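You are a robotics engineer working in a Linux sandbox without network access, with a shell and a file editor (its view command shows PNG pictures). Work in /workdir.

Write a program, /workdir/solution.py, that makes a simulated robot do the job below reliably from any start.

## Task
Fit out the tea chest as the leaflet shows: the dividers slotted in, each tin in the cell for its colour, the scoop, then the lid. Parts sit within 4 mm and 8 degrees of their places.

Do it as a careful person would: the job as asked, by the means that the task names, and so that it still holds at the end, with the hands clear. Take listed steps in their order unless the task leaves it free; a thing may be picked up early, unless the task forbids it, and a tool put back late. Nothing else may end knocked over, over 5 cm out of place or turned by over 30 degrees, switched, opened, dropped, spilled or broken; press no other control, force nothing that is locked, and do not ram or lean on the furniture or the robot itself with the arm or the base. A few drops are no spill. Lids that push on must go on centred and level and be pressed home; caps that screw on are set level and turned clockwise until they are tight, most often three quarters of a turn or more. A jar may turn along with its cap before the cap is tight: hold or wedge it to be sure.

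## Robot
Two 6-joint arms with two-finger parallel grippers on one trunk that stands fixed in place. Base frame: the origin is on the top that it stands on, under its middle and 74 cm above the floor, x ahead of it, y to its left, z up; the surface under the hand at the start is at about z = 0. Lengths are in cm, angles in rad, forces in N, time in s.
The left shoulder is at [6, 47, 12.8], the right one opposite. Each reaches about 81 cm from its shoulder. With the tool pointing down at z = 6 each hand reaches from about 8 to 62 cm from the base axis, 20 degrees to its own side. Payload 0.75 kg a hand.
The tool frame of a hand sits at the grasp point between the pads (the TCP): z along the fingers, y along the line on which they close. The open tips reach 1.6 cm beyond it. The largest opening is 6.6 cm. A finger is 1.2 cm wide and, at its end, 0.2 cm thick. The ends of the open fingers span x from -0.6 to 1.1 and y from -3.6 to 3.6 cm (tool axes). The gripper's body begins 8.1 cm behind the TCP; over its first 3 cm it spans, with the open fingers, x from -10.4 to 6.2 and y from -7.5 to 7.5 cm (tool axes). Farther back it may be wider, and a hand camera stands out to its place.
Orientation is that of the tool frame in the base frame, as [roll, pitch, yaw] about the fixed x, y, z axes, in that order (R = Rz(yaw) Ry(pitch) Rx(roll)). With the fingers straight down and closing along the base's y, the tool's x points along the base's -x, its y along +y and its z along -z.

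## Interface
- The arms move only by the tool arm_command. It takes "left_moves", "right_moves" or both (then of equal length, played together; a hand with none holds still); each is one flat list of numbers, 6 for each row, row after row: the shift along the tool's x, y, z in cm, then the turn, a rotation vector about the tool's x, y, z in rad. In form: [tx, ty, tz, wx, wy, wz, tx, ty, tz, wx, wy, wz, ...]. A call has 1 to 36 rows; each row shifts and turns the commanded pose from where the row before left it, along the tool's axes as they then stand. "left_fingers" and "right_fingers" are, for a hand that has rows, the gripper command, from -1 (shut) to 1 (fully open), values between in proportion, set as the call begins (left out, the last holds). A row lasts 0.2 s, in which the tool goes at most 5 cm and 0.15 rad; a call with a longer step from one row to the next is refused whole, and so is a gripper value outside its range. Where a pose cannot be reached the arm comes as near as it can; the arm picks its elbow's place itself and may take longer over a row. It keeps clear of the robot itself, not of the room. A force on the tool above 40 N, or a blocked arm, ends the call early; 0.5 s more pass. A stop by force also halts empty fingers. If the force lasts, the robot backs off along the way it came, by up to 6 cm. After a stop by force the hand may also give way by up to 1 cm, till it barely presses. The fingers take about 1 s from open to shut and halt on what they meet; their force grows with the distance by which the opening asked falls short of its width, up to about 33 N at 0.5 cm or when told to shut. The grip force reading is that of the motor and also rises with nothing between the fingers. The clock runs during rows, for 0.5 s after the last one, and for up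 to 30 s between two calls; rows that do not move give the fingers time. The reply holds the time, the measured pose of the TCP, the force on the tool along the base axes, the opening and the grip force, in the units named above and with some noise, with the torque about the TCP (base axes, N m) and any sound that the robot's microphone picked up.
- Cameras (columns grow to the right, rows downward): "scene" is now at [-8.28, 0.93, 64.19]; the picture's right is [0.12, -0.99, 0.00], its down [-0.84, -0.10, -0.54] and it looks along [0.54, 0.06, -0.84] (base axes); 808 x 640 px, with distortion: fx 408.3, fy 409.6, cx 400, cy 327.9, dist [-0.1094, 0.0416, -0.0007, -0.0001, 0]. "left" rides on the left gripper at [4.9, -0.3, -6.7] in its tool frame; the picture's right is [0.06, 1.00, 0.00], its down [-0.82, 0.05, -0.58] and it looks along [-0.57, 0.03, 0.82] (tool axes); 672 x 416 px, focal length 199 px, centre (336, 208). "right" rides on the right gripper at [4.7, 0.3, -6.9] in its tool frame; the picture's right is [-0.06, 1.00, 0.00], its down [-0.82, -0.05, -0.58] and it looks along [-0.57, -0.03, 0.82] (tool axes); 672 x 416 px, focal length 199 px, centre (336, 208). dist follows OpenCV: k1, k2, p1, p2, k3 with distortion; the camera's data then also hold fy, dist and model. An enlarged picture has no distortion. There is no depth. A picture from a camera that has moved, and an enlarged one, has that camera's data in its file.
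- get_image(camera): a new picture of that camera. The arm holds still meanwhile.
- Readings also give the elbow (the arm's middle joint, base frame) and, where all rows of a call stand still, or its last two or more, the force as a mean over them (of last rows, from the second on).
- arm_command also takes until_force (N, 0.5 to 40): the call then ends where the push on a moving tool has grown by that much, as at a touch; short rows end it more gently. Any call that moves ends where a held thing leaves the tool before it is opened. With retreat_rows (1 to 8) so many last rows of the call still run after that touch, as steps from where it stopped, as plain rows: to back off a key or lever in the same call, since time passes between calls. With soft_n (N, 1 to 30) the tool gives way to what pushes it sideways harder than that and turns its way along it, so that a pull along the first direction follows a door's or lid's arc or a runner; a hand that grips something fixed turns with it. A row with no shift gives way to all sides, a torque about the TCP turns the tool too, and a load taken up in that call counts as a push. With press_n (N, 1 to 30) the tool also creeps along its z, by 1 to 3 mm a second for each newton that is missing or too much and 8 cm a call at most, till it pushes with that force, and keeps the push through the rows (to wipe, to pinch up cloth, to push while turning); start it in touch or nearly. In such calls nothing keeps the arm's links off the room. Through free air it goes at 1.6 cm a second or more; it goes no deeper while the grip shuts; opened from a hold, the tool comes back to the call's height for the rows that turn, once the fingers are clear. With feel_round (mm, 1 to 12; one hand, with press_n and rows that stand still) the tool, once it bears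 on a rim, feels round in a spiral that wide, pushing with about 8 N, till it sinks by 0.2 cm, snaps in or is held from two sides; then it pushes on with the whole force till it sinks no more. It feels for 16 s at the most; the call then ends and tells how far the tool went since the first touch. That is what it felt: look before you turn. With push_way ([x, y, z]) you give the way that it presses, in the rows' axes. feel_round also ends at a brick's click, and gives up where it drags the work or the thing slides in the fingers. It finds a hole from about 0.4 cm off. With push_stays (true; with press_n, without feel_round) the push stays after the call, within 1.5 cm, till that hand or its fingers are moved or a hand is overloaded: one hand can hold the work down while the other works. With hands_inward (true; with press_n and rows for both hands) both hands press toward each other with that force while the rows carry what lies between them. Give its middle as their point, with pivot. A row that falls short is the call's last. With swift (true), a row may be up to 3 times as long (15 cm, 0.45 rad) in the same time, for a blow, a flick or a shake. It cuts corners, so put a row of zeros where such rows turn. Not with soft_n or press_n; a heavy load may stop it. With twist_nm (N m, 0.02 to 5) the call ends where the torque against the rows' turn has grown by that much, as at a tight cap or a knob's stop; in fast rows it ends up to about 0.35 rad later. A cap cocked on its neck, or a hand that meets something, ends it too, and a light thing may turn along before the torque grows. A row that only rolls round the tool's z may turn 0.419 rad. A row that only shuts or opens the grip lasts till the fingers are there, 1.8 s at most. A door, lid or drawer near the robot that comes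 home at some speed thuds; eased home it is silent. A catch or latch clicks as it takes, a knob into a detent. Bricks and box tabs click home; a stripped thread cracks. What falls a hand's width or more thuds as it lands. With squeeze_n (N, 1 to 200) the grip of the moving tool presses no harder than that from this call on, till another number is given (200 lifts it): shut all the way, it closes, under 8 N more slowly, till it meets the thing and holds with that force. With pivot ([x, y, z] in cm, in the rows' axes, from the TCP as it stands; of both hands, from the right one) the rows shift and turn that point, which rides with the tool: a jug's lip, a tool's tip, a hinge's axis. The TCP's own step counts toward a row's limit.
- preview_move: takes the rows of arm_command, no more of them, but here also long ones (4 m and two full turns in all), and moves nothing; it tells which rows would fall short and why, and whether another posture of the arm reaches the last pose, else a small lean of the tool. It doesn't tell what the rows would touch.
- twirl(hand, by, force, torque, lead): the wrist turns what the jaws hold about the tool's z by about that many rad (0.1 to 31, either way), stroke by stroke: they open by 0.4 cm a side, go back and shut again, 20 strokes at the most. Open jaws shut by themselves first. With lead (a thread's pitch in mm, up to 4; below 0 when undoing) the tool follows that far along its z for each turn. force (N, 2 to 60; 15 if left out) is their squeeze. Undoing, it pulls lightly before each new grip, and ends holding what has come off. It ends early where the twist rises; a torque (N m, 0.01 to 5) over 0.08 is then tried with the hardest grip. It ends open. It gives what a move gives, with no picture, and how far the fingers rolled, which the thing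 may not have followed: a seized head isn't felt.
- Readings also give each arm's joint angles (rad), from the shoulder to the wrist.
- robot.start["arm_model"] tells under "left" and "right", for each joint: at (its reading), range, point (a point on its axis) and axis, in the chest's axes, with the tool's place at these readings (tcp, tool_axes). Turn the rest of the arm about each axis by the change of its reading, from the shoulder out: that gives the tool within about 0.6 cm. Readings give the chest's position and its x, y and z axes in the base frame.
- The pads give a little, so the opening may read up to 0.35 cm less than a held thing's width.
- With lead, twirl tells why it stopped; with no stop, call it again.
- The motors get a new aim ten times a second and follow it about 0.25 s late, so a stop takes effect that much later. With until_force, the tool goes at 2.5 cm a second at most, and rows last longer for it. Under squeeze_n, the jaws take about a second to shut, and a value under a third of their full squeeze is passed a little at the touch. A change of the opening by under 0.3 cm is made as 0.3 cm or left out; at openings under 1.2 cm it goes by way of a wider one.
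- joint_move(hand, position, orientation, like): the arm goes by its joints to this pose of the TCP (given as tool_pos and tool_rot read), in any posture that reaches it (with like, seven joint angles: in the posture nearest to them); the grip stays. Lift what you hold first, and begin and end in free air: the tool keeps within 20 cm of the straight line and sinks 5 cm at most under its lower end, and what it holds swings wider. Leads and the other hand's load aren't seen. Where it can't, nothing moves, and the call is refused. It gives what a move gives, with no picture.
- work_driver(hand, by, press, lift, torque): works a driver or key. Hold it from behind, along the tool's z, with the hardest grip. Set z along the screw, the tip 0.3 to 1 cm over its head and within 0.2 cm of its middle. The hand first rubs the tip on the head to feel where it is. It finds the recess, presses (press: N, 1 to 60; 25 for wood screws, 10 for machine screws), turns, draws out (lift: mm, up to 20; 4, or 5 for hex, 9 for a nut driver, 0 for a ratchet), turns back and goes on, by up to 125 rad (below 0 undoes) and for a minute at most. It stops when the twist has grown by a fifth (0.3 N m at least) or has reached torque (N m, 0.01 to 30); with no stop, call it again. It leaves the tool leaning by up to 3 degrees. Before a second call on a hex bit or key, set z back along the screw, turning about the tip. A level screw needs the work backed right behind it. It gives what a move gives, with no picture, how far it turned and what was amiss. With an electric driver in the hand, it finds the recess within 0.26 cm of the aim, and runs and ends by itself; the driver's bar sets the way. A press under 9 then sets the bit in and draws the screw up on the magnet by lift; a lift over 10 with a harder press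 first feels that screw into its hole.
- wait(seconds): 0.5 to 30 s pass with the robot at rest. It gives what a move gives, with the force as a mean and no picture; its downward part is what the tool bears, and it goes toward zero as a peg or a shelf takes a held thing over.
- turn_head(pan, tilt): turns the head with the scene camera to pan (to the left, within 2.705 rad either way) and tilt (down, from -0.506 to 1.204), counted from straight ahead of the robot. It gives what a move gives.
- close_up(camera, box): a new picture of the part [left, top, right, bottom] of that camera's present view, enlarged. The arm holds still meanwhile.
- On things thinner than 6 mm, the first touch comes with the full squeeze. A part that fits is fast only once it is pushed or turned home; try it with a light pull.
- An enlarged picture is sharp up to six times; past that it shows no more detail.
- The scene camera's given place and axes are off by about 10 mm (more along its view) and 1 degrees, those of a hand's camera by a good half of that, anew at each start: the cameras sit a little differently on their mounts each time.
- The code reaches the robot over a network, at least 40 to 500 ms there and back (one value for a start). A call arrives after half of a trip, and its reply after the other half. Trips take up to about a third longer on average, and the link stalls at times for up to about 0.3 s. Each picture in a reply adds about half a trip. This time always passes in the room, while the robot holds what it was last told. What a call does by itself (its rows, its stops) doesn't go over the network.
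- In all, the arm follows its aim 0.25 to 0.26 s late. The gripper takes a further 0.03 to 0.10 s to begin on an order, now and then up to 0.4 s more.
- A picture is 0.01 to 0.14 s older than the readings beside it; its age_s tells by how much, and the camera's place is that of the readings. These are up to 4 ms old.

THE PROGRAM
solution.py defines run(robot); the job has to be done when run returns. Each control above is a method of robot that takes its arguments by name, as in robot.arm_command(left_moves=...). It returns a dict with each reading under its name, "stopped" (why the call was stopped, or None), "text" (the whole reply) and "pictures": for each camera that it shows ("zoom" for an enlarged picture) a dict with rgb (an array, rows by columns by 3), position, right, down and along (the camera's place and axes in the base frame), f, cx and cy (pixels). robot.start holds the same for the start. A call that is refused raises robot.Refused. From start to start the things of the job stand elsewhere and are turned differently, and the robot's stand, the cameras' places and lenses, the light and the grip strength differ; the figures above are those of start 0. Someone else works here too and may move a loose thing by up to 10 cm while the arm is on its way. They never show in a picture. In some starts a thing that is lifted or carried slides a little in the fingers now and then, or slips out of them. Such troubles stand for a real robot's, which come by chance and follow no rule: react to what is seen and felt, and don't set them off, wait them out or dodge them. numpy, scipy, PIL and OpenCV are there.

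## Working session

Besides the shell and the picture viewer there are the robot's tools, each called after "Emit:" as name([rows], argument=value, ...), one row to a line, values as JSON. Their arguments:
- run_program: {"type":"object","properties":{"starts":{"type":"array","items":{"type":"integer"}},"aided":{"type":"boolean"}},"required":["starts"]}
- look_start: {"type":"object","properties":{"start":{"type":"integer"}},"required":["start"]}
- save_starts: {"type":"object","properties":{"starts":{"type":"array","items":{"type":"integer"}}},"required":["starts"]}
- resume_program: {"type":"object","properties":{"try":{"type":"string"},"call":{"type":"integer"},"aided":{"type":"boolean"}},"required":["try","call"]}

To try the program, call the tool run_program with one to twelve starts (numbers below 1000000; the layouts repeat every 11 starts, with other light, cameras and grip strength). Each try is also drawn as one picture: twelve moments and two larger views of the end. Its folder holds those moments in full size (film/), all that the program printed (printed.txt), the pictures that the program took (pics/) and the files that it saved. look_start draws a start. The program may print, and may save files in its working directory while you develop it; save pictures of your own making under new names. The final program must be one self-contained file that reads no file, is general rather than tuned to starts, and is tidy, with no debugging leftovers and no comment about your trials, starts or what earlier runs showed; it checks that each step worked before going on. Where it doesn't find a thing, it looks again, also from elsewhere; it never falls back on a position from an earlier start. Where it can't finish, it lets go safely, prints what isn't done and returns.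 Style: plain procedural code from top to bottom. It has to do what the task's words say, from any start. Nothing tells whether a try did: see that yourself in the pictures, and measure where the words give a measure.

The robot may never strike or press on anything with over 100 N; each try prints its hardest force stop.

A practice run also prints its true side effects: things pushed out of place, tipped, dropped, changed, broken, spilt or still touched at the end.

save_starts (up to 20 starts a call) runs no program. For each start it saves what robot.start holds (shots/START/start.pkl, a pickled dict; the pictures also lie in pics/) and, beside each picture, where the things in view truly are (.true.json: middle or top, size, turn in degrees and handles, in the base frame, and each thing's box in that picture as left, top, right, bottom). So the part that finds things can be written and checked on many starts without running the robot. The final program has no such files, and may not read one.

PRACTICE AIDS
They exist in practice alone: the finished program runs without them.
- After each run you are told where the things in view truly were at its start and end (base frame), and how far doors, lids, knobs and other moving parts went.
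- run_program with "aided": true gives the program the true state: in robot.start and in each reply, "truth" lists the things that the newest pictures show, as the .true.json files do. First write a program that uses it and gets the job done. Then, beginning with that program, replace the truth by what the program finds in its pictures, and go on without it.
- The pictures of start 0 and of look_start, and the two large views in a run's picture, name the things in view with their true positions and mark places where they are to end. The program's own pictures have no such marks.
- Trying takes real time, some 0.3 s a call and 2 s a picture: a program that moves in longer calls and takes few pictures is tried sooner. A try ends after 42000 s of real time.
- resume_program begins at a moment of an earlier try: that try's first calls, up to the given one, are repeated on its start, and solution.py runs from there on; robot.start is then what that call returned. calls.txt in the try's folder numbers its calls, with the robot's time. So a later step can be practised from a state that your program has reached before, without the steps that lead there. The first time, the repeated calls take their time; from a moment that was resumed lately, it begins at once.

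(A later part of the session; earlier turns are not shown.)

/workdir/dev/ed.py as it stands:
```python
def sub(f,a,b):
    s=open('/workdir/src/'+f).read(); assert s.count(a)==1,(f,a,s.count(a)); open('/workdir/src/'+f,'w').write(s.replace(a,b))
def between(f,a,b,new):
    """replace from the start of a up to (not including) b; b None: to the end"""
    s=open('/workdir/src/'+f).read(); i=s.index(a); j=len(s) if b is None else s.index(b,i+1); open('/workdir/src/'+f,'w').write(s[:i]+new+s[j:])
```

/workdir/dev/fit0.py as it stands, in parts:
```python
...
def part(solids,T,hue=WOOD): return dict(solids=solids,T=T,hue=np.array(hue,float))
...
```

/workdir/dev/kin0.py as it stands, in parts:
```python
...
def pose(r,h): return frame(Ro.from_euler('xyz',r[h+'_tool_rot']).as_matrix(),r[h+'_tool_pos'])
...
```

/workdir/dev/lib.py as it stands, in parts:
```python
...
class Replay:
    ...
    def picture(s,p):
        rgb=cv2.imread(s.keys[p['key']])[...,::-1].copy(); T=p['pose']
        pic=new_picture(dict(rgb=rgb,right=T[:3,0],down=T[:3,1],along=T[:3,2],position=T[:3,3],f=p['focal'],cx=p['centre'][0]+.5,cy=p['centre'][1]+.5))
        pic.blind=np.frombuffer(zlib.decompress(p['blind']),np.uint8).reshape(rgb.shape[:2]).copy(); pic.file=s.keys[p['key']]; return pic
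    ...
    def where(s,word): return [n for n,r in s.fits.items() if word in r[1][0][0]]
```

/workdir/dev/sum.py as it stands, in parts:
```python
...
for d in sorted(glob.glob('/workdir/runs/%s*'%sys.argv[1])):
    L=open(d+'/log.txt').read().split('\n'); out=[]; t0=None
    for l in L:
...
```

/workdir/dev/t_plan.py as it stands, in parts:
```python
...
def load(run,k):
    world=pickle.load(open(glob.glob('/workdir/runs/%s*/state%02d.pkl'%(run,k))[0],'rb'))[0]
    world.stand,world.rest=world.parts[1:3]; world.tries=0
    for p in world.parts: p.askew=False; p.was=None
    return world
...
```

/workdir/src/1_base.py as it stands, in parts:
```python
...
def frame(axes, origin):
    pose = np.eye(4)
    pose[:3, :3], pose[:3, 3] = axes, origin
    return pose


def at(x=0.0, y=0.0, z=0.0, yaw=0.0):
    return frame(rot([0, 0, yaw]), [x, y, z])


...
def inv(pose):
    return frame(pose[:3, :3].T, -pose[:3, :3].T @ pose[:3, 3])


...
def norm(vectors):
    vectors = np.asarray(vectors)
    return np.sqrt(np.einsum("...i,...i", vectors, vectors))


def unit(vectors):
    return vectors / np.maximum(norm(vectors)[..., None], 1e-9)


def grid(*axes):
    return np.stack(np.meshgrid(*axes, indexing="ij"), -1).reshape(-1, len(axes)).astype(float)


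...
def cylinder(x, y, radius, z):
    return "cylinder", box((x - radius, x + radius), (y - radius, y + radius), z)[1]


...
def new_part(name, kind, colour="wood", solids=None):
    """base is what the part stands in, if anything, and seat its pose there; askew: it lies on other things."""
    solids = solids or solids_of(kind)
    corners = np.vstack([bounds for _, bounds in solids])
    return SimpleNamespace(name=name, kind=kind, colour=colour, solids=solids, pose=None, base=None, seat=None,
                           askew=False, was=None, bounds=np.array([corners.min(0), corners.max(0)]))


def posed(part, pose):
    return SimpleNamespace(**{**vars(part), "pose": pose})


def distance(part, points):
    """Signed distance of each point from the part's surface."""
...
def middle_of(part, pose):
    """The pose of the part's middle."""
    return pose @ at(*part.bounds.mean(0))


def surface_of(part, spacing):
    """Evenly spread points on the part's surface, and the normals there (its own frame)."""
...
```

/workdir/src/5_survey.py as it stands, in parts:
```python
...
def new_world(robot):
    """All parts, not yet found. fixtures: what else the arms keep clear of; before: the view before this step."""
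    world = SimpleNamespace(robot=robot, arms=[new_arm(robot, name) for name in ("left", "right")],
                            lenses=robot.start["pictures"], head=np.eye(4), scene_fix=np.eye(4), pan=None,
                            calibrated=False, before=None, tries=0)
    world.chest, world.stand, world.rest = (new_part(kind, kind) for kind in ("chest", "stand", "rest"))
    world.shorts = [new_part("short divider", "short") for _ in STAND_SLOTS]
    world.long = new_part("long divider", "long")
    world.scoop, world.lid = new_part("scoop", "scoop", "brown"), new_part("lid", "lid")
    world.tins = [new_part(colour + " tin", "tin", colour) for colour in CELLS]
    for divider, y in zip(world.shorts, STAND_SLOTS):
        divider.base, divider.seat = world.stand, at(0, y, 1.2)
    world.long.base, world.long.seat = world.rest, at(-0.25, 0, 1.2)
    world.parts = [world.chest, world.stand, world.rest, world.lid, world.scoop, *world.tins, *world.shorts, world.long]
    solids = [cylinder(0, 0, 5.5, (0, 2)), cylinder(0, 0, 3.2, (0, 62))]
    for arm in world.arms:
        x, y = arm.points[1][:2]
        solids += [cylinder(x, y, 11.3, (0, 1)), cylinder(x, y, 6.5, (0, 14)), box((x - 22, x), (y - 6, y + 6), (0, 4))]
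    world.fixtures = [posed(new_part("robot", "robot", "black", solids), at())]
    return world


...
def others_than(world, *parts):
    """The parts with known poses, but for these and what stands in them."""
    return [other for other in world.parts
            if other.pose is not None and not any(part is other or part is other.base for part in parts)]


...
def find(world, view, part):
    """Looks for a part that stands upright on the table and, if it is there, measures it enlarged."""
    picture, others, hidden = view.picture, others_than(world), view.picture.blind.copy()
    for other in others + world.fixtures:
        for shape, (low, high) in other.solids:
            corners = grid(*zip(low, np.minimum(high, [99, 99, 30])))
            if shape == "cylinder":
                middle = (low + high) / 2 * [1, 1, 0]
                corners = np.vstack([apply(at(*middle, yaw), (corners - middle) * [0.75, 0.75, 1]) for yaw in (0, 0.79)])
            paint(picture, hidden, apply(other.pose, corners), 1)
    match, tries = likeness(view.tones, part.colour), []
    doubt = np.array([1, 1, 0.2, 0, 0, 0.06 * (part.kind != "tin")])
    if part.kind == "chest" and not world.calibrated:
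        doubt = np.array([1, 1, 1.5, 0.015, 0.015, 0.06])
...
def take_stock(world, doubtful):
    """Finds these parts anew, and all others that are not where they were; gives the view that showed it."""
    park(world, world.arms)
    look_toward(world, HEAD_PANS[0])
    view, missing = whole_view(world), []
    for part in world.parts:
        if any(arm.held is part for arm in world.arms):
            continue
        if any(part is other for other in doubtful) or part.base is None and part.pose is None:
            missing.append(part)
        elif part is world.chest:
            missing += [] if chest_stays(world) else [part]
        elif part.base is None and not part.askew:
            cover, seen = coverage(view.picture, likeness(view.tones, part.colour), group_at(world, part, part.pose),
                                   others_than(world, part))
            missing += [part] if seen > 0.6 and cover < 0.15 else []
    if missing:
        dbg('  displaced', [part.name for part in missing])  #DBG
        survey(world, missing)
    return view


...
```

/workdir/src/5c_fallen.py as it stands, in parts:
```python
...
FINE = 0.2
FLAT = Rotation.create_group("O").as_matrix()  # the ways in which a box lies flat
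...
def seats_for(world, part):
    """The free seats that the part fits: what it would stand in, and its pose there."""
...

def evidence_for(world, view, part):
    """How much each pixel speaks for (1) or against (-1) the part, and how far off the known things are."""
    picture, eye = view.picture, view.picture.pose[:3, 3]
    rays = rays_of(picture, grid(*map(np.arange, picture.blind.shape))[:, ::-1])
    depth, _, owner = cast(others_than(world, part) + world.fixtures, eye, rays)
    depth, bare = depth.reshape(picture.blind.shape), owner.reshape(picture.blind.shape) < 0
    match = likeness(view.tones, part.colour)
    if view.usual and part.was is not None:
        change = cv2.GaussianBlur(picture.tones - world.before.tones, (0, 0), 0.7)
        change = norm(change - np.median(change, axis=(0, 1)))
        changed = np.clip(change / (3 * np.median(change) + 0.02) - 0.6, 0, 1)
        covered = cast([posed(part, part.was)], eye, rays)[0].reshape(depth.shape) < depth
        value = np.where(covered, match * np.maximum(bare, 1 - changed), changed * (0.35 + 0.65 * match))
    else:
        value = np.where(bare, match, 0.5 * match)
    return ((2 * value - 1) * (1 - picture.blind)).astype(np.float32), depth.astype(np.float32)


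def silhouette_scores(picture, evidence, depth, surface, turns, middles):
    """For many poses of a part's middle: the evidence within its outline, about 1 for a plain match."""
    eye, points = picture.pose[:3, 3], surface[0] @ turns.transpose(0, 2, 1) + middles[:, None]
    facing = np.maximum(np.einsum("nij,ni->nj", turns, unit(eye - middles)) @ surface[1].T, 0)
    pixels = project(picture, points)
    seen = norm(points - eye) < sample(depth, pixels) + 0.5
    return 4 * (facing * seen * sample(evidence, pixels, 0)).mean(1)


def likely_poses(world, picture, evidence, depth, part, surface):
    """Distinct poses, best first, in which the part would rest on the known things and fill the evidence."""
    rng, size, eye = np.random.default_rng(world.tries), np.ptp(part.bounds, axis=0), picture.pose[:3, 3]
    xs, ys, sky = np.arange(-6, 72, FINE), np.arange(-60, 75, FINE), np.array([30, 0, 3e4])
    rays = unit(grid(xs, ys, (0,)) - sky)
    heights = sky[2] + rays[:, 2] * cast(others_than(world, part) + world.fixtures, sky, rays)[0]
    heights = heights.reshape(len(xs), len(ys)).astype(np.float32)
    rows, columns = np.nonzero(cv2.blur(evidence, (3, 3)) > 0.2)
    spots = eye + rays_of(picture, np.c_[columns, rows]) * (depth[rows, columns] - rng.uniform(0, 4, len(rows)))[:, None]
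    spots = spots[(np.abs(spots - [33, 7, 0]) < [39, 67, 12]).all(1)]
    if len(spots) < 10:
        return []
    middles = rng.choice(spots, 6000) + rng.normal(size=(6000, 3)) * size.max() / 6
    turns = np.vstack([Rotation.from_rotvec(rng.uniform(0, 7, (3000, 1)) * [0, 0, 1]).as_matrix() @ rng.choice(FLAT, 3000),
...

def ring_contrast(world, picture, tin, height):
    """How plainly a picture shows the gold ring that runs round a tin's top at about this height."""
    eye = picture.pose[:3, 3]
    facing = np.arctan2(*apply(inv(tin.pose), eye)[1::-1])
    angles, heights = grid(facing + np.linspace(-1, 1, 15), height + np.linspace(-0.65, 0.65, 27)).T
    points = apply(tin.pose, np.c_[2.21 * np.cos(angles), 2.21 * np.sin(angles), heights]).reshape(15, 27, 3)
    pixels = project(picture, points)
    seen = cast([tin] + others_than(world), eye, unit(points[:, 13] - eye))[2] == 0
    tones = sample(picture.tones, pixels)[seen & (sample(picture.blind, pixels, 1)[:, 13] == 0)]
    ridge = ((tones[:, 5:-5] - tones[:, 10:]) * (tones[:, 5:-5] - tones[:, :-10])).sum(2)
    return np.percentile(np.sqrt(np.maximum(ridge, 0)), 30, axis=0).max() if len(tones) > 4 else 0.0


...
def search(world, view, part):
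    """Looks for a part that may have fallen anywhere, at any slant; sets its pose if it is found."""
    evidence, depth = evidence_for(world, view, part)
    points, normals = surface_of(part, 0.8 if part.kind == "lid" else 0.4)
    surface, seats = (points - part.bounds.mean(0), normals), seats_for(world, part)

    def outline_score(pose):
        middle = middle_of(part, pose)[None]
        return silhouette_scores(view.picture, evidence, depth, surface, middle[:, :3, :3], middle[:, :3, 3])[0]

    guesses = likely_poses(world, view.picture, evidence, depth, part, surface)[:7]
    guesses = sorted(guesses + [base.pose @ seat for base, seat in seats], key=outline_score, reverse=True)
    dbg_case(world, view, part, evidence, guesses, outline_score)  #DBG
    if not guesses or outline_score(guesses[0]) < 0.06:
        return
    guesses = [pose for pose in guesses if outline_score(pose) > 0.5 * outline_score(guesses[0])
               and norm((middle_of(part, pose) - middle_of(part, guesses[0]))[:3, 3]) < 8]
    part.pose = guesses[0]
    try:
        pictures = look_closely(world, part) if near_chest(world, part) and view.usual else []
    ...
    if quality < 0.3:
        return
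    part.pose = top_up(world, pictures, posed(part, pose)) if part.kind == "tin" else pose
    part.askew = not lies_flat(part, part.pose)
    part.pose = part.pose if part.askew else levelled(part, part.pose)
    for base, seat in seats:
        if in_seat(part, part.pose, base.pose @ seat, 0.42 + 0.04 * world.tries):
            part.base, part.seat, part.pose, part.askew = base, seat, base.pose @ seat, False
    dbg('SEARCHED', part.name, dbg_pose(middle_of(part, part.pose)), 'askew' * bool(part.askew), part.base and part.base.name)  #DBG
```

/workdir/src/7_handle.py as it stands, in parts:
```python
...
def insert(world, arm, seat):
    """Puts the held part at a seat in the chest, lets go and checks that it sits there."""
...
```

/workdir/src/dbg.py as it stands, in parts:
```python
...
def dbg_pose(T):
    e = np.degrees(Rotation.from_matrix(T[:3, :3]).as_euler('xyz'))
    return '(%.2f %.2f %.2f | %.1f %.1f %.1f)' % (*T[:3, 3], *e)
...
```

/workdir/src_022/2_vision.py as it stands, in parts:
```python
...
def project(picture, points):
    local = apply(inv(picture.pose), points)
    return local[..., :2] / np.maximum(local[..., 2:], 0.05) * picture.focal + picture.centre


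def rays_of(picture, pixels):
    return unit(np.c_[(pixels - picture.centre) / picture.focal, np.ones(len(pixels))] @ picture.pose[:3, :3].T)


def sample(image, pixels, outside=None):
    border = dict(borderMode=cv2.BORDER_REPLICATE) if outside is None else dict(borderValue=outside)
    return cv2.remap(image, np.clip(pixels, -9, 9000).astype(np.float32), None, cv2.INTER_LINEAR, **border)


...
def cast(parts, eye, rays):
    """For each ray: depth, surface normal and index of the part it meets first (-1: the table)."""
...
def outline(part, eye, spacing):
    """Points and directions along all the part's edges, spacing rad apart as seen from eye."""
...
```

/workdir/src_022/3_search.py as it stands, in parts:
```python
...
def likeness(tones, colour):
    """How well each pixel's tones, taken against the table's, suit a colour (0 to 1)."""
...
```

Emit:
run_program(starts=[37,38,39,40], aided=true)

```text
start 37: the program ran to its end; ended at 458 s after 482 calls; force stops 0; side effects: none; picture: runs/023_start37/film.png
truly, at the start (base frame, cm): short divider middle [44.5, -9.8, 2.9], turned 2.0 degrees; short divider middle [44.6, -14.2, 2.9], turned 2.0 degrees; short divider middle [44.8, -18.6, 2.9], turned 2.0 degrees; short divider middle [44.9, -23.0, 2.9], turned 2.0 degrees; long divider middle [45.2, 5.0, 2.9], turned -103.0 degrees; black tea tin middle [45.8, 48.1, 3.1], turned 53.0 degrees; green tea tin middle [42.2, 33.8, 3.1], turned 172.0 degrees; red tea tin middle [20.1, 29.6, 3.1], turned -162.0 degrees; yellow tea tin middle [10.5, 15.9, 3.1], turned -111.0 degrees; blue tea tin middle [25.3, 42.3, 3.1], turned -167.0 degrees; white tea tin middle [56.2, 40.6, 3.1], turned -136.0 degrees; purple tea tin middle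 [36.2, 56.2, 3.1], turned 127.0 degrees; orange tea tin middle [32.7, 34.3, 3.1], turned 109.0 degrees; tea scoop middle [43.9, -36.0, 1.0], turned -139.0 degrees; chest lid middle [26.2, -20.6, 2.7], turned -108.0 degrees; tea chest middle [30.5, 10.0, 3.0], turned -90.0 degrees
truly, at the end (base frame, cm): short divider middle [30.5, 18.0, 2.7], turned 0.0 degrees; short divider middle [30.5, 12.7, 2.7], turned 0.0 degrees; short divider middle [32.6, 7.8, 3.7], turned -44.0 degrees; short divider middle [14.8, 0.1, 1.7], turned -1.0 degrees; long divider middle [45.2, 5.0, 2.9], turned -103.0 degrees; black tea tin middle [45.8, 48.1, 3.1], turned 53.0 degrees; green tea tin middle [42.2, 33.8, 3.1], turned 172.0 degrees; red tea tin middle [20.1, 29.6, 3.1], turned -162.0 degrees; yellow tea tin middle [10.5, 15.9, 3.1], turned -111.0 degrees; blue tea tin middle [25.3, 42.3, 3.1], turned -167.0 degrees; white tea tin middle [56.2, 40.6, 3.1], turned -136.0 degrees; purple tea tin middle [36.2, 56.2, 3.1], turned 127.0 degrees; orange tea tin middle [32.7, 34.3, 3.1], turned 109.0 degrees; tea scoop middle [43.9, -36.0, 1.0], turned -139.0 degrees; chest lid middle [26.2, -20.6, 2.7], turned -108.0 degrees; lid middle [66.0, 62.0, 10.0], turned -78.0 degrees
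trying again: scripted drop of the short divider in hover
the short divider has slipped out of the fingers
trying again: the fingers missed the short divider
trying again: the right hand cannot reach [27.8  7.4 10.1]
trying again: the right hand cannot reach [27.9  7.4 11.2]
giving up: the short divider could not be put in its place
not in place: short divider, short divider, long divider, yellow tin, red tin, green tin, black tin, orange tin, purple tin, white tin, blue tin, scoop, lid

start 38: the program ran to its end; ended at 747 s after 597 calls; force stops 0; side effects: none; picture: runs/023_start38/film.png
truly, at the start (base frame, cm): short divider middle [41.4, -13.3, 2.9], turned 22.0 degrees; short divider middle [43.0, -17.4, 2.9], turned 22.0 degrees; short divider middle [44.7, -21.5, 2.9], turned 22.0 degrees; short divider middle [46.3, -25.5, 2.9], turned 22.0 degrees; long divider middle [44.5, 12.1, 2.9], turned -102.0 degrees; black tea tin middle [28.9, 51.0, 3.1], turned 69.0 degrees; green tea tin middle [52.2, 41.2, 3.1], turned 28.0 degrees; red tea tin middle [45.9, 29.5, 3.1], turned 122.0 degrees; yellow tea tin middle [38.2, 29.8, 3.1], turned -77.0 degrees; blue tea tin middle [11.2, 15.7, 3.1], turned -139.0 degrees; white tea tin middle [29.3, 35.9, 3.1], turned -55.0 degrees; purple tea tin middle [21.2, 50.0, 3.1], turned -98.0 degrees; orange tea tin middle [44.3, 41.7, 3.1], turned 83.0 degrees; tea scoop middle [43.6, -3.2, 1.0], turned -93.0 degrees; chest lid middle [19.7, -22.3, 2.7], turned 81.0 degrees; tea chest middle [30.5, 10.0, 3.0], turned -90.0 degrees
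truly, at the end (base frame, cm): short divider middle [30.6, 2.2, 2.7], turned 0.0 degrees; short divider middle [30.6, 7.4, 2.7], turned 0.0 degrees; short divider middle [30.6, 12.6, 2.7], turned 180.0 degrees; short divider middle [30.6, 17.8, 2.7], turned 0.0 degrees; long divider middle [30.6, 12.2, 2.7], turned -90.0 degrees; black tea tin middle [33.2, 20.5, 4.1], turned 12.0 degrees; green tea tin middle [33.2, 15.3, 4.1], turned -17.0 degrees; red tea tin middle [33.1, 10.1, 4.1], turned 108.0 degrees; yellow tea tin middle [33.2, 4.9, 4.1], turned -77.0 degrees; blue tea tin middle [11.2, 15.7, 3.1], turned -139.0 degrees; white tea tin middle [29.3, 35.9, 3.1], turned -55.0 degrees; purple tea tin middle [21.2, 50.0, 3.1], turned -98.0 degrees; orange tea tin middle [28.0, 4.6, 4.1], turned 82.0 degrees; tea scoop middle [43.7, -3.2, 1.0], turned -93.0 degrees; chest lid middle [19.7, -22.3, 2.7], turned 81.0 degrees; divider stand middle [43.9, -19.8, 1.2], turned -69.0 degrees
trying again: scripted drop of the short divider in travel
the short divider has slipped out of the fingers
trying again: the red tin is not where it was
solution.py:1414: UserWarning: Gimbal lock detected. Setting third angle to zero since it is not possible to uniquely determine all angles.
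  dbg_case(world, view, part, evidence, guesses, outline_score)  #DBG
trying again: scripted drop of the black tin in mouth
the black tin has slipped out of the fingers
trying again: scripted drop of the orange tin in hover
the orange tin has slipped out of the fingers
trying again: the orange tin is not where it was
trying again: the fingers missed the orange tin
trying again: the orange tin is not where it was
giving up: the orange tin could not be put in its place
not in place: orange tin, purple tin, white tin, blue tin, scoop, lid

start 39: the program ran to its end; ended at 295 s after 216 calls; force stops 0; side effects: none; picture: runs/023_start39/film.png
truly, at the start (base frame, cm): short divider middle [43.7, -23.5, 2.9], turned 7.0 degrees; short divider middle [44.2, -27.9, 2.9], turned 7.0 degrees; short divider middle [44.7, -32.3, 2.9], turned 7.0 degrees; short divider middle [45.2, -36.7, 2.9], turned 7.0 degrees; long divider middle [46.0, 1.6, 2.9], turned -83.0 degrees; black tea tin middle [30.7, 35.8, 3.1], turned -98.0 degrees; green tea tin middle [20.3, 36.4, 3.1], turned -31.0 degrees; red tea tin middle [32.2, 25.3, 3.1], turned 126.0 degrees; yellow tea tin middle [58.5, 21.6, 3.1], turned 169.0 degrees; blue tea tin middle [43.4, 27.0, 3.1], turned 85.0 degrees; white tea tin middle [45.8, 19.0, 3.1], turned -131.0 degrees; purple tea tin middle [18.0, 8.8, 3.1], turned -180.0 degrees; orange tea tin middle [41.3, 45.5, 3.1], turned -65.0 degrees; tea scoop middle [45.2, -14.1, 1.0], turned -82.0 degrees; chest lid middle [22.6, -24.4, 2.7], turned 1.0 degrees; tea chest middle [30.5, 0.0, 3.0], turned -90.0 degrees
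truly, at the end (base frame, cm): short divider middle [30.6, 7.8, 2.7], turned 0.0 degrees; short divider middle [30.5, 2.6, 2.7], turned 0.0 degrees; short divider middle [45.5, -17.1, 0.2], turned 2.0 degrees; short divider middle [43.3, -26.9, 0.2], turned 29.0 degrees; long divider middle [46.1, 1.7, 2.9], turned -82.0 degrees; black tea tin middle [30.7, 35.8, 3.1], turned -98.0 degrees; green tea tin middle [20.3, 36.4, 3.1], turned -31.0 degrees; red tea tin middle [32.2, 25.3, 3.1], turned 126.0 degrees; yellow tea tin middle [58.5, 21.6, 3.1], turned 169.0 degrees; blue tea tin middle [43.4, 27.0, 3.1], turned 85.0 degrees; white tea tin middle [45.8, 19.0, 3.1], turned -131.0 degrees; purple tea tin middle [18.0, 8.8, 3.1], turned -180.0 degrees; orange tea tin middle [41.3, 45.5, 3.1], turned -65.0 degrees; tea scoop middle [45.2, -13.4, 1.0], turned -77.0 degrees; chest lid middle [22.6, -24.4, 2.7], turned 1.0 degrees; lid middle [66.0, 52.0, 10.0], turned -78.0 degrees
trying again: scripted drop of the short divider in travel
the short divider has slipped out of the fingers
trying again: stopped in row 18 (right hand): the held thing left the tool; the commanded pose is now the measured one
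the short divider has slipped out of the fingers
trying again: the short divider is not where it was
trying again: the short divider is not where it was
giving up: the short divider could not be put in its place
not in place: short divider, short divider, long divider, yellow tin, red tin, green tin, black tin, orange tin, purple tin, white tin, blue tin, scoop, lid

start 40: the program ran to its end; ended at 303 s after 256 calls; force stops 0; side effects: none; picture: runs/023_start40/film.png
truly, at the start (base frame, cm): short divider middle [45.4, -19.9, 2.9], turned -7.0 degrees; short divider middle [44.9, -24.2, 2.9], turned -7.0 degrees; short divider middle [44.3, -28.6, 2.9], turned -7.0 degrees; short divider middle [43.7, -32.9, 2.9], turned -7.0 degrees; long divider middle [46.4, 0.9, 2.9], turned -79.0 degrees; black tea tin middle [50.6, 31.5, 3.1], turned -126.0 degrees; green tea tin middle [13.2, 30.6, 3.1], turned 23.0 degrees; red tea tin middle [32.7, 21.6, 3.1], turned 5.0 degrees; yellow tea tin middle [17.0, -2.8, 3.1], turned 126.0 degrees; blue tea tin middle [38.9, 32.7, 3.1], turned 141.0 degrees; white tea tin middle [6.6, 10.7, 3.1], turned 36.0 degrees; purple tea tin middle [26.1, 23.2, 3.1], turned 170.0 degrees; orange tea tin middle [40.9, 43.9, 3.1], turned 119.0 degrees; tea scoop middle [44.4, -14.0, 1.0], turned -90.0 degrees; chest lid middle [25.7, -34.9, 2.7], turned -67.0 degrees; tea chest middle [30.5, 0.0, 3.0], turned -90.0 degrees
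truly, at the end (base frame, cm): short divider middle [30.5, 7.8, 2.7], turned 0.0 degrees; short divider middle [30.5, 2.6, 2.7], turned 0.0 degrees; short divider middle [28.9, -0.9, 3.6], turned 9.0 degrees; short divider middle [43.6, -33.0, 2.9], turned -8.0 degrees; long divider middle [46.4, 0.9, 2.9], turned -79.0 degrees; black tea tin middle [50.6, 31.5, 3.1], turned -126.0 degrees; green tea tin middle [13.2, 30.6, 3.1], turned 23.0 degrees; red tea tin middle [32.7, 21.6, 3.1], turned 5.0 degrees; yellow tea tin middle [17.0, -2.8, 3.1], turned 126.0 degrees; blue tea tin middle [38.9, 32.7, 3.1], turned 141.0 degrees; white tea tin middle [6.6, 10.7, 3.1], turned 36.0 degrees; purple tea tin middle [26.1, 23.2, 3.1], turned 170.0 degrees; orange tea tin middle [40.9, 43.9, 3.1], turned 119.0 degrees; tea scoop middle [44.4, -14.0, 1.0], turned -90.0 degrees; chest lid middle [25.7, -34.9, 2.7], turned -67.0 degrees; divider stand middle [44.6, -26.5, 1.2], turned -98.0 degrees
trying again: scripted drop of the short divider in hover
the short divider has slipped out of the fingers
trying again: the short divider is not to be seen
trying again: the short divider is not where it was
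trying again: the hand does not come to rest over the short divider
giving up: the short divider could not be put in its place
not in place: short divider, short divider, long divider, yellow tin, red tin, green tin, black tin, orange tin, purple tin, white tin, blue tin, scoop, lid
```

```bash
cd /workdir && cat > dev/rec.py <<'E'
import sys,glob,re
# prints the recovery episodes of runs: python3 dev/rec.py RUN [v]
v=len(sys.argv)>2
for d in sorted(glob.glob('/workdir/runs/%s*'%sys.argv[1])):
    print('==',d.split('/')[-1]); on=False
    for l in open(d+'/log.txt'):
        w=l.split()
        if len(w)<2: continue
        if w[1] in('TROUBLE','displaced'): on=True
        if on and (w[1] in ('TROUBLE','CASE','SEARCHED','TRUTH','PLAN','PLACED','rings','NOT','route') or v and w[1] in('pick','down','gap','meet','guess') or w[1]=='displaced' and ',' in l):
            print(re.sub(r'(\.\d)\d',r'\1',re.sub(' +',' ',l.strip())).replace(' divider','').replace(' tea','')[:150] if w[1]!='guess' else re.sub(' +',' ',l.strip()))
        if w[1]=='PLACED': on=False
E
python3 dev/rec.py 023
```

```text
== 023_start37
322 TROUBLE scripted drop of the short in hover
330 CASE 1 short [('(37.7 -21.4 7.2 | 154.8 55.4 -26.9)', 0.1)]
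330 SEARCHED short (37.4 -21.2 7.9 | 149.2 54.4 -34.7) askew None
330 PLAN short right HANDOVER cost 0.4 hold (-4.7 0.0 1.7 | 90.0 0.0 90.0) 5.2 to (0.0 -2.6 1.0 | 0.0 0.0 -180.0) 0.9s
355 TROUBLE the fingers missed the short
361 CASE 2 short [('(43.0 -22.3 5.2 | 166.7 -4.9 -0.8)', 0.1)]
361 SEARCHED short (43.3 -22.8 4.0 | -1.5 1.2 1.1) askew None
361 TRUTH short [44.9, -23.1, 2.9] 2.0 0
361 PLAN short right cost 1.0 hold (-1.4 0.0 3.4 | 180.0 18.9 180.0) 2.6 to (0.0 -2.6 1.0 | 0.0 0.0 0.0) 0.4s
422 TROUBLE the right hand cannot reach [27.8 7.4 10.1]
433 TRUTH short [30.5, 18.0, 2.7] 0.0 0
433 TRUTH short [30.5, 12.7, 2.7] 0.0 0
433 TRUTH short [32.6, 7.8, 3.7] -44.0 72
433 TRUTH short [31.7, -43.4, 26.0] 86.0 8
433 TROUBLE the right hand cannot reach [27.9 7.4 11.2]
== 023_start38
196 TROUBLE scripted drop of the short in travel
204 CASE 1 short [('(31.1 7.2 2.7 | 0.0 0.0 -0.8)', 0.0)]
204 CASE 2 short [('(-10.9 19.2 50.3 | 90.0 0.0 -111.1)', 0.6)]
204 CASE 3 short [('(34.4 -8.4 1.3 | -109.2 -5.4 -149.8)', 0.5)]
204 SEARCHED short (35.1 -8.5 0.2 | -90.0 0.0 -149.0) None
204 TRUTH short [34.7, -8.0, 0.2] 32.0 90
204 PLAN short right HANDOVER cost 3.4 hold (3.8 -1.6 1.7 | -90.0 0.0 0.0) 5.2 to (0.0 2.6 1.0 | 0.0 0.0 0.0) 1.0s
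283 PLACED short q 0.9 (0.0 0.0 -0.0 | -0.1 0.1 0.0)
495 TROUBLE the red tin is not where it was
502 CASE 4 red tin [('(43.8 24.3 2.2 | 158.1 90.0 0.0)', 0.7)]
502 rings [0.7 0. ] axis [-0. -0. 1.]
502 SEARCHED red tin (42.9 23.9 3.0 | 0.0 0.0 -166.7) None
502 TRUTH red tin [42.1, 24.3, 3.1] 122.0 0
502 PLAN red tin left cost 0.8 hold (0.1 -0.1 5.8 | 180.0 9.7 -45.0) 6.2 to (2.6 0.0 1.0 | 0.0 0.0 180.0) 1.4s
539 PLACED red tin q 0.7 (0.1 0.0 0.0 | 0.3 0.2 0.0)
624 TROUBLE scripted drop of the black tin in mouth
631 CASE 5 black tin [('(33.3 19.6 6.8 | 178.8 -46.0 27.3)', 0.2)]
646 rings [0.7 0. ] axis [0.0 0.0 1. ]
646 SEARCHED black tin (33.9 20.1 4.1 | 0.0 0.0 -0.9) chest
646 TRUTH black tin [33.2, 20.5, 4.1] 12.0 0
646 PLAN orange tin left cost 0.0 hold (-0.0 0.0 5.9 | 180.0 0.0 165.0) 6.2 to (-2.6 -5.2 1.0 | 0.0 0.0 -15.0) 0.2s
670 TROUBLE scripted drop of the orange tin in hover
678 CASE 6 orange tin [('(28.4 4.6 4.1 | 0.0 0.0 -0.9)', 0.0)]
678 TRUTH orange tin [28.0, 4.6, 4.1] 82.0 0
678 PLAN orange tin left cost 0.5 hold (-0.5 -0.1 5.8 | -180.0 18.9 -165.0) 6.2 to (-2.6 -5.2 1.0 | 0.0 0.0 -45.0) 0.7s
690 TROUBLE the orange tin is not where it was
699 CASE 7 orange tin [('(28.4 4.6 4.1 | 0.0 0.0 -0.9)', 0.0)]
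699 TRUTH orange tin [28.0, 4.6, 4.1] 82.0 0
699 PLAN orange tin left cost 0.5 hold (-0.5 -0.1 5.8 | -180.0 18.9 -165.0) 6.2 to (-2.6 -5.2 1.0 | 0.0 0.0 -45.0) 0.7s
718 TROUBLE the fingers missed the orange tin
728 CASE 8 orange tin [('(67.9 62.5 3.6 | 171.6 51.3 27.7)', 0.7)]
728 rings [0.0 0. ] axis [-0. 0. 1.]
728 SEARCHED orange tin (68.0 62.1 3.0 | 0.0 0.0 172.6) None
728 TRUTH orange tin [28.0, 4.6, 4.1] 82.0 0
728 PLAN orange tin left cost 0.9 hold (0.6 0.1 5.7 | 180.0 25.8 15.0) 6.2 to (-2.6 -5.2 1.0 | 0.0 0.0 135.0) 0.8s
739 TROUBLE the orange tin is not where it was
== 023_start39
195 TROUBLE scripted drop of the short in travel
202 CASE 1 short [('(43.5 -35.2 3.5 | -3.2 -7.5 180.0)', 0.5)]
202 SEARCHED short (44.0 -35.6 4.1 | 174.6 -9.4 179.6) askew None
202 TRUTH short [45.2, -36.9, 2.9] 6.0 0
202 PLAN short right HANDOVER cost 2.0 hold (4.3 0.0 0.3 | 0.0 -22.5 0.0) 1.3 to (0.0 -2.6 1.0 | 0.0 0.0 -180.0) 0.8s
234 TROUBLE stopped in row 18 (right hand): the held thing left the tool; the commanded pose is now the measured one
244 displaced ['stand', 'scoop', 'short']
244 NOT found stand (41.5 -11.8 -0.0 | 0.0 0.0 -9.4) 0.2/0.2
244 CASE 2 scoop [('(29.9 -10.2 2.0 | 0.0 0.0 -0.1)', 0.0)]
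244 NOT found scoop True 0.1/0.0
244 CASE 3 short [('(35.1 -26.2 6.6 | 148.1 47.8 -39.8)', 0.1)]
244 SEARCHED short (35.5 -26.4 5.2 | 140.6 48.4 -37.6) askew None
244 CASE 4 scoop [('(65.1 52.4 1.6 | -115.1 -10.1 -112.8)', 0.2)]
244 SEARCHED scoop (64.3 52.2 1.9 | 55.7 -18.6 -112.7) askew None
244 PLAN short right HANDOVER cost 0.5 hold (-5.1 0.0 1.1 | 0.0 -67.5 180.0) 2.2 to (0.0 -2.6 1.0 | 0.0 0.0 0.0) 0.8s
269 TROUBLE the short is not where it was
277 CASE 5 short [('(36.0 -26.6 5.4 | -146.4 -48.1 139.3)', 0.0)]
277 SEARCHED short (36.3 -26.9 4.8 | 128.3 48.4 -38.0) askew None
277 PLAN short right HANDOVER cost 0.4 hold (-5.1 0.0 1.1 | 0.0 -67.5 180.0) 2.2 to (0.0 -2.6 1.0 | 0.0 0.0 0.0) 0.8s
288 TROUBLE the short is not where it was
== 023_start40
215 TROUBLE scripted drop of the short in hover
223 CASE 1 short [('(37.2 -30.0 8.5 | -7.5 28.5 -32.8)', 0.0)]
223 CASE 2 short [('(36.2 72.5 6.2 | 161.6 -29.4 -17.9)', 1.3)]
223 CASE 3 short [('(17.8 -20.8 7.8 | -42.8 -52.2 63.2)', 0.0)]
223 CASE 4 short [('(69.0 50.1 5.4 | -60.3 73.9 -23.5)', 0.0)]
223 CASE 5 short [('(55.6 72.9 1.7 | 180.0 0.0 -1.4)', 0.6)]
223 TRUTH short [30.5, 7.8, 2.7] 0.0 0
223 TRUTH short [30.5, 2.6, 2.7] 0.0 0
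223 TRUTH short [28.9, -0.9, 3.6] 9.0 87
223 TRUTH short [43.6, -33.0, 2.9] -8.0 0
223 TROUBLE the short is not to be seen
247 CASE 6 short [('(36.9 -29.8 8.5 | 164.5 56.2 -37.3)', 0.0)]
247 CASE 7 short [('(33.6 73.1 5.0 | 157.2 -16.3 -8.9)', 1.3)]
247 CASE 8 short [('(17.9 -21.3 7.0 | 147.8 33.9 3.5)', 0.0)]
247 SEARCHED short (16.6 -21.5 7.9 | -47.9 52.7 -18.1) askew None
247 PLAN short right cost 0.8 hold (-1.4 0.0 3.4 | 180.0 18.9 180.0) 2.6 to (0.0 -2.6 1.0 | 0.0 0.0 0.0) 0.3s
268 TROUBLE the short is not where it was
276 CASE 9 short [('(18.2 -34.0 7.1 | 6.9 -33.2 -74.2)', 0.3)]
276 SEARCHED short (18.3 -34.1 5.2 | 10.1 -8.9 -68.5) askew None
276 PLAN short right cost 2.8 hold (1.8 -0.0 3.2 | 180.0 32.1 -0.0) 2.6 to (0.0 -2.6 1.0 | 0.0 0.0 -180.0) 0.7s
296 TROUBLE the hand does not come to rest over the short
```

```bash
cd /workdir && cat > dev/cases.py <<'E'
import sys,warnings; warnings.simplefilter('ignore'); sys.path.insert(0,'/workdir/dev')
from lib import *
def case(run,n):
    r=pickle.load(open(glob.glob('/workdir/runs/%s*/case%02d.pkl'%(run,n))[0],'rb')); world,view,part,truth=pickle.loads(r[0])
    return world,view,part,truth,r[1:]
def around(pic,point,half=60,size=300):
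    c=project(pic,np.array(point,float)); s=size/(2*half); M=np.array([[s,0,size/2-s*c[0]],[0,s,size/2-s*c[1]]])
    return lambda im: cv2.warpAffine(im,M,(size,size),flags=cv2.INTER_LINEAR)
def grey(v): return np.dstack([np.clip(v*255,0,255).astype(np.uint8)]*3)
E
python3 - <<'E'
import sys; sys.path.insert(0,'/workdir/dev')
from cases import *
rows=[]
for run,n,pt in (('023_start37',1,(32.6,7.8,3.7)),('023_start38',6,(28,4.6,4.1)),('023_start40',1,(28.9,-.9,3.6))):
    w,v,p,t,_=case(run,n); ch=v.picture.tones-w.before.tones; size=norm(cv2.GaussianBlur(ch,(0,0),.7)-np.median(ch,axis=(0,1)))
    print(np.median(ch,axis=(0,1)),np.median(size),dbg_pose(inv(w.before.pose)@v.picture.pose),v.usual,[ (x['centre'],x['tilt']) for x in t])
    e,d=evidence_for(w,v,p); f=around(v.picture,pt,70,240)
    rows.append(np.hstack([f(w.before.rgb),f(v.picture.rgb),f(grey(size*2)),f(grey(e/2+.5)),cv2.resize(grey(e/2+.5),(303,240))]))
cv2.imwrite('/tmp/a.png',np.vstack(rows)[...,::-1])
E
```

```text
[0. 0. 0.] 0.014091648 (0.00 0.00 0.00 | 0.0 0.0 0.0) True [([30.5, 18.0, 2.7], 0), ([30.5, 12.7, 2.7], 0), ([32.0, 9.0, 3.6], 92), ([44.9, -23.1, 2.9], 0)]
[ 0. -0.  0.] 0.0065652383 (0.00 0.00 0.00 | 0.0 0.0 0.0) True [([28.0, 4.6, 4.1], 0)]
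[ 0. -0.  0.] 0.008687021 (0.00 0.00 0.00 | 0.0 0.0 0.0) True [([30.5, 7.8, 2.7], 0), ([30.5, 2.6, 2.7], 0), ([28.9, -0.9, 3.6], 87), ([43.6, -33.0, 2.9], 0)]
```

View /tmp/a.png

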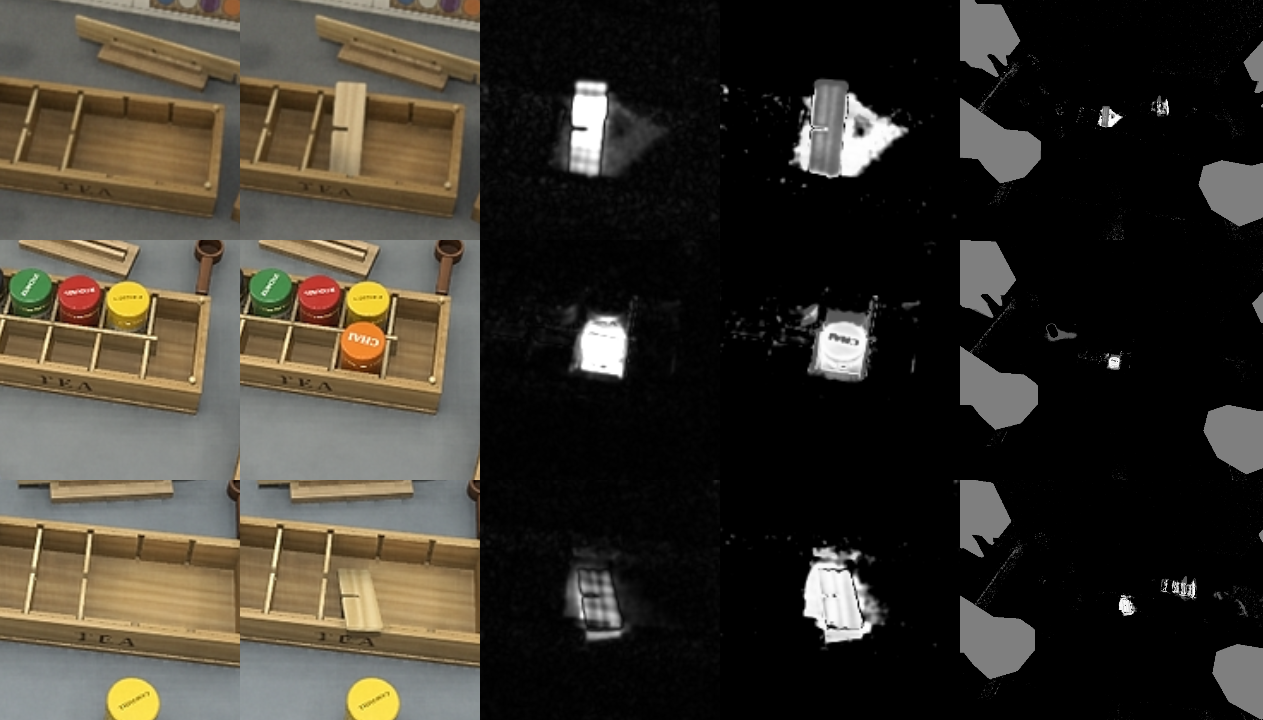

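```bash
cd /workdir && python3 - <<'E'
import sys; sys.path.insert(0,'/workdir/dev')
from ed import *
sub('5_survey.py','cylinder(0, 0, 3.2, (0, 62))','cylinder(0, 0, 3.2, (0, 30))')
sub('5_survey.py','corners = grid(*zip(low, np.minimum(high, [99, 99, 30])))','corners = grid(*zip(low, high))')
F='5c_fallen.py'
between(F,'def evidence_for(','def ring_contrast(','''def evidence_for(world, view, part):
    """Per pixel: how much it speaks for (1) or against (-1) the part and its edges, and the known things' depth."""
    picture, eye = view.picture, view.picture.pose[:3, 3]
    rays = rays_of(picture, grid(*map(np.arange, picture.blind.shape))[:, ::-1])
    depth, _, owner = cast(others_than(world, part) + world.fixtures, eye, rays)
    depth, bare = depth.reshape(picture.blind.shape), owner.reshape(picture.blind.shape) < 0
    match = likeness(view.tones, part.colour)
    area, edges = np.where(bare, 2 * match - 1, -0.2), bare * edge_strength(view.tones) * cv2.dilate(match, np.ones((3, 3)))
    if view.usual and part.was is not None:
        change = picture.tones - world.before.tones
        change -= np.median(change, axis=(0, 1))
        size = norm(cv2.GaussianBlur(change, (0, 0), 0.7))
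        changed = np.clip(size / (3 * np.median(size) + 0.02) - 0.5, 0, 1)
        shadow = (change[..., 0] < 0) & (norm(change[..., 1:]) < 0.05 - 0.25 * change[..., 0]) & (part.colour != "black")
        suits = np.where(bare | (part.colour != "wood"), 1.3 * match - 0.3, 1.0)
        covered = cast([posed(part, part.was)], eye, rays)[0].reshape(depth.shape) < depth
        covered = cv2.dilate(covered.astype(np.uint8), np.ones((5, 5))) > 0
        area = np.where(covered, np.where(bare, area, 0.5 - changed), changed * (1 + suits * np.where(shadow, 0.25, 1)) - 1)
        edges = np.where(covered, edges, edge_strength(change))
    area, edges = ((image * (1 - picture.blind)).astype(np.float32) for image in (area, edges - 0.3))
    return SimpleNamespace(picture=picture, area=area, edges=edges, depth=depth.astype(np.float32))


def edge_strength(tones):
    slope = np.hypot(*(norm(cv2.Sobel(tones.astype(np.float32), -1, dx, 1 - dx)) for dx in (0, 1))) / 8
    return slope / (slope + 0.04)


def pose_scores(evidence, shape, turns, middles):
    """For many poses of a part's middle: the evidence within and along its outline, about 1 for a plain match."""
    eye, scores = evidence.picture.pose[:3, 3], 0
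    facing = np.maximum(np.einsum("nij,ni->nj", turns, unit(eye - middles)) @ shape.normals.T, 0)
    for own, image, weight in ((shape.points, evidence.area, 2.5 * facing), (shape.edges, evidence.edges, 1.2)):
        points = own @ turns.transpose(0, 2, 1) + middles[:, None]
        pixels = project(evidence.picture, points)
        seen = norm(points - eye) < sample(evidence.depth, pixels) + 0.5
        scores += (weight * seen * sample(image, pixels, 0)).mean(1)
    return scores


def shape_of(part):
    """Points on the part's surface and on its edges, about its middle."""
    points, normals = surface_of(part, 0.8 if part.kind == "lid" else 0.4)
    edges = outline(posed(part, at()), np.array([0, 0, 1e3]), 4e-4)[0]
    edges = edges[distance(posed(part, at()), edges + 0.1 * unit(edges - part.bounds.mean(0))) > 0]
    return SimpleNamespace(points=points - part.bounds.mean(0), normals=normals, edges=edges - part.bounds.mean(0))


def likely_poses(world, evidence, part, shape):
    """Distinct poses, best first, in which the part would rest on the known things and fill the evidence."""
    rng, size, picture = np.random.default_rng(world.tries), np.ptp(part.bounds, axis=0), evidence.picture
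    xs, ys, sky = np.arange(-6, 72, FINE), np.arange(-60, 75, FINE), np.array([30, 0, 3e4])
    rays = unit(grid(xs, ys, (0,)) - sky)
    heights = sky[2] + rays[:, 2] * cast(others_than(world, part) + world.fixtures, sky, rays)[0]
    heights = heights.reshape(len(xs), len(ys)).astype(np.float32)
    rows, columns = np.nonzero(cv2.blur(evidence.area, (3, 3)) > 0.15)
    depths = evidence.depth[rows, columns] - rng.uniform(0, 4, len(rows))
    spots = picture.pose[:3, 3] + rays_of(picture, np.c_[columns, rows]) * depths[:, None]
    spots = spots[(np.abs(spots - [30, 5, 0]) < [33, 63, 12]).all(1)]
    if len(spots) < 10:
        return []
    middles = rng.choice(spots, 8000) + rng.normal(size=(8000, 3)) * size.max() / 8
    turns = np.vstack([Rotation.from_rotvec(rng.uniform(0, 7, (4000, 1)) * [0, 0, 1]).as_matrix() @ rng.choice(FLAT, 4000),
                       Rotation.from_quat(rng.normal(size=(4000, 4))).as_matrix()])
    for spread in np.geomspace(1, 0.1, 10):
        core = (shape.points - 0.15 * shape.normals) @ turns.transpose(0, 2, 1) + middles[:, None]
        middles[:, 2] += (sample(heights, (core[..., 1::-1] - [ys[0], xs[0]]) / FINE, 50) - core[..., 2]).max(1) + 0.15
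        flat = np.abs(turns[:, 2]).max(1) > 0.9999
        if part.kind == "tin":
            flat = np.abs(np.abs(turns[:, 2, 2]) - 0.5) > 0.4999
        scores = pose_scores(evidence, shape, turns, middles) * (1 + 0.1 * flat - 0.015 * middles[:, 2])
        looks = np.c_[middles, (turns * size / 2 @ turns.transpose(0, 2, 1)).reshape(-1, 9)]
        order, best = np.argsort(-scores), []
        while len(order) and len(best) < 25:
            best.append(order[0])
            order = order[norm(looks[order] - looks[order[0]]) > 0.6 + spread]
        poses = [frame(turns[i], middles[i]) @ inv(middle_of(part, at())) for i in best]
        changes = rng.normal(size=(len(best), 90, 6)) * spread * np.repeat([1, 4 / size.max()], 3)
        changes[:, :30, 3:5] = changes[:, 0] = 0
        turns = Rotation.from_rotvec(changes[..., 3:].reshape(-1, 3)).as_matrix() @ np.repeat(turns[best], 90, 0)
        middles = (middles[best, None] + changes[..., :3]).reshape(-1, 3)
    return poses


''')
between(F,'''    evidence, depth = evidence_for(world, view, part)
    points''','    guesses = sorted(','''    evidence, shape, seats = evidence_for(world, view, part), shape_of(part), seats_for(world, part)

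    def outline_score(pose):
        middle = middle_of(part, pose)[None]
        return pose_scores(evidence, shape, middle[:, :3, :3], middle[:, :3, 3])[0]

    guesses = likely_poses(world, evidence, part, shape)[:7]
''')
E
cat >> dev/cases.py <<'E'
def tilt_of(p,pose): return np.degrees(np.arccos(np.clip(pose[2,2],-1,1)))
def stage1(run,n,top=7):
    w,v,p,t,_=case(run,n); w.fixtures[0]=posed(new_part('robot','robot','black',[s for s in w.fixtures[0].solids if s[1][1,2]<40]),at())
    t0=time.time(); e=evidence_for(w,v,p); sh=shape_of(p); poses=likely_poses(w,e,p,sh)
    def sc(pose): m=middle_of(p,pose)[None]; return pose_scores(e,sh,m[:,:3,:3],m[:,:3,3])[0]
    poses=sorted(poses[:top]+[b.pose@s for b,s in seats_for(w,p)],key=sc,reverse=True)
    known=[middle_of(o,o.pose)[:3,3] for o in w.parts if o is not p and o.kind==p.kind and o.pose is not None]
    t=[x for x in t if not any(norm(k-x['centre'])<1.2 for k in known)]
    if not t: print(run,n,p.name,'no truth'); return w,v,p,e,poses,None
    c=np.array(t[0]['centre'])
    print(run[-7:],n,p.name[:9],c,t[0]['tilt'],'|',' '.join('%.2f:%.1f/%.0f'%(sc(g),norm(middle_of(p,g)[:3,3]-c),tilt_of(p,g)) for g in poses[:top]),'%.0fs'%(time.time()-t0))
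    return w,v,p,e,poses,c
E
python3 - <<'E'
import sys; sys.path.insert(0,'/workdir/dev')
from cases import *
for run,n in (('023_start37',1),('023_start38',1),('023_start38',4),('023_start38',5),('023_start38',6),('023_start39',1),('023_start40',1)): stage1(run,n)
E
```

```text
start37 1 short div [32.   9.   3.6] 92 | 1.34:2.1/81 1.34:2.7/70 1.34:1.4/80 1.33:1.1/95 1.32:2.6/90 1.32:0.9/95 1.24:2.1/90 2s
start38 1 short div [34.7 -8.   0.2] 90 | 0.96:0.5/90 0.94:0.6/93 0.93:0.7/98 0.86:1.5/90 0.85:0.7/91 0.84:0.5/90 0.83:1.2/90 2s
start38 4 red tin [42.1 24.3  3.1] 0 | 1.12:1.3/105 1.08:3.7/108 1.06:0.9/180 1.05:1.9/90 1.05:0.8/18 1.02:1.0/113 0.91:2.5/90 3s
start38 5 black tin [33.2 20.5  4.1] 0 | 0.79:3.0/40 0.75:3.4/44 0.74:4.3/29 0.72:2.4/41 0.68:4.0/152 0.68:3.2/49 0.58:0.8/0 2s
start38 6 orange ti [28.   4.6  4.1] 0 | 0.95:2.5/157 0.93:4.7/159 0.91:3.4/155 0.91:3.1/155 0.89:2.0/130 0.83:0.7/180 0.82:0.8/180 3s
start39 1 short div [ 45.5 -17.1   0.2] 90 | 1.04:4.1/90 1.03:4.1/90 1.03:3.7/90 1.00:4.2/90 1.00:4.0/90 0.98:3.6/90 0.97:4.4/90 2s
start40 1 short div [28.9 -0.9  3.6] 87 | 0.98:0.3/86 0.96:0.8/89 0.96:0.6/87 0.94:0.6/81 0.92:0.4/84 0.92:0.6/73 0.92:0.8/86 2s
```

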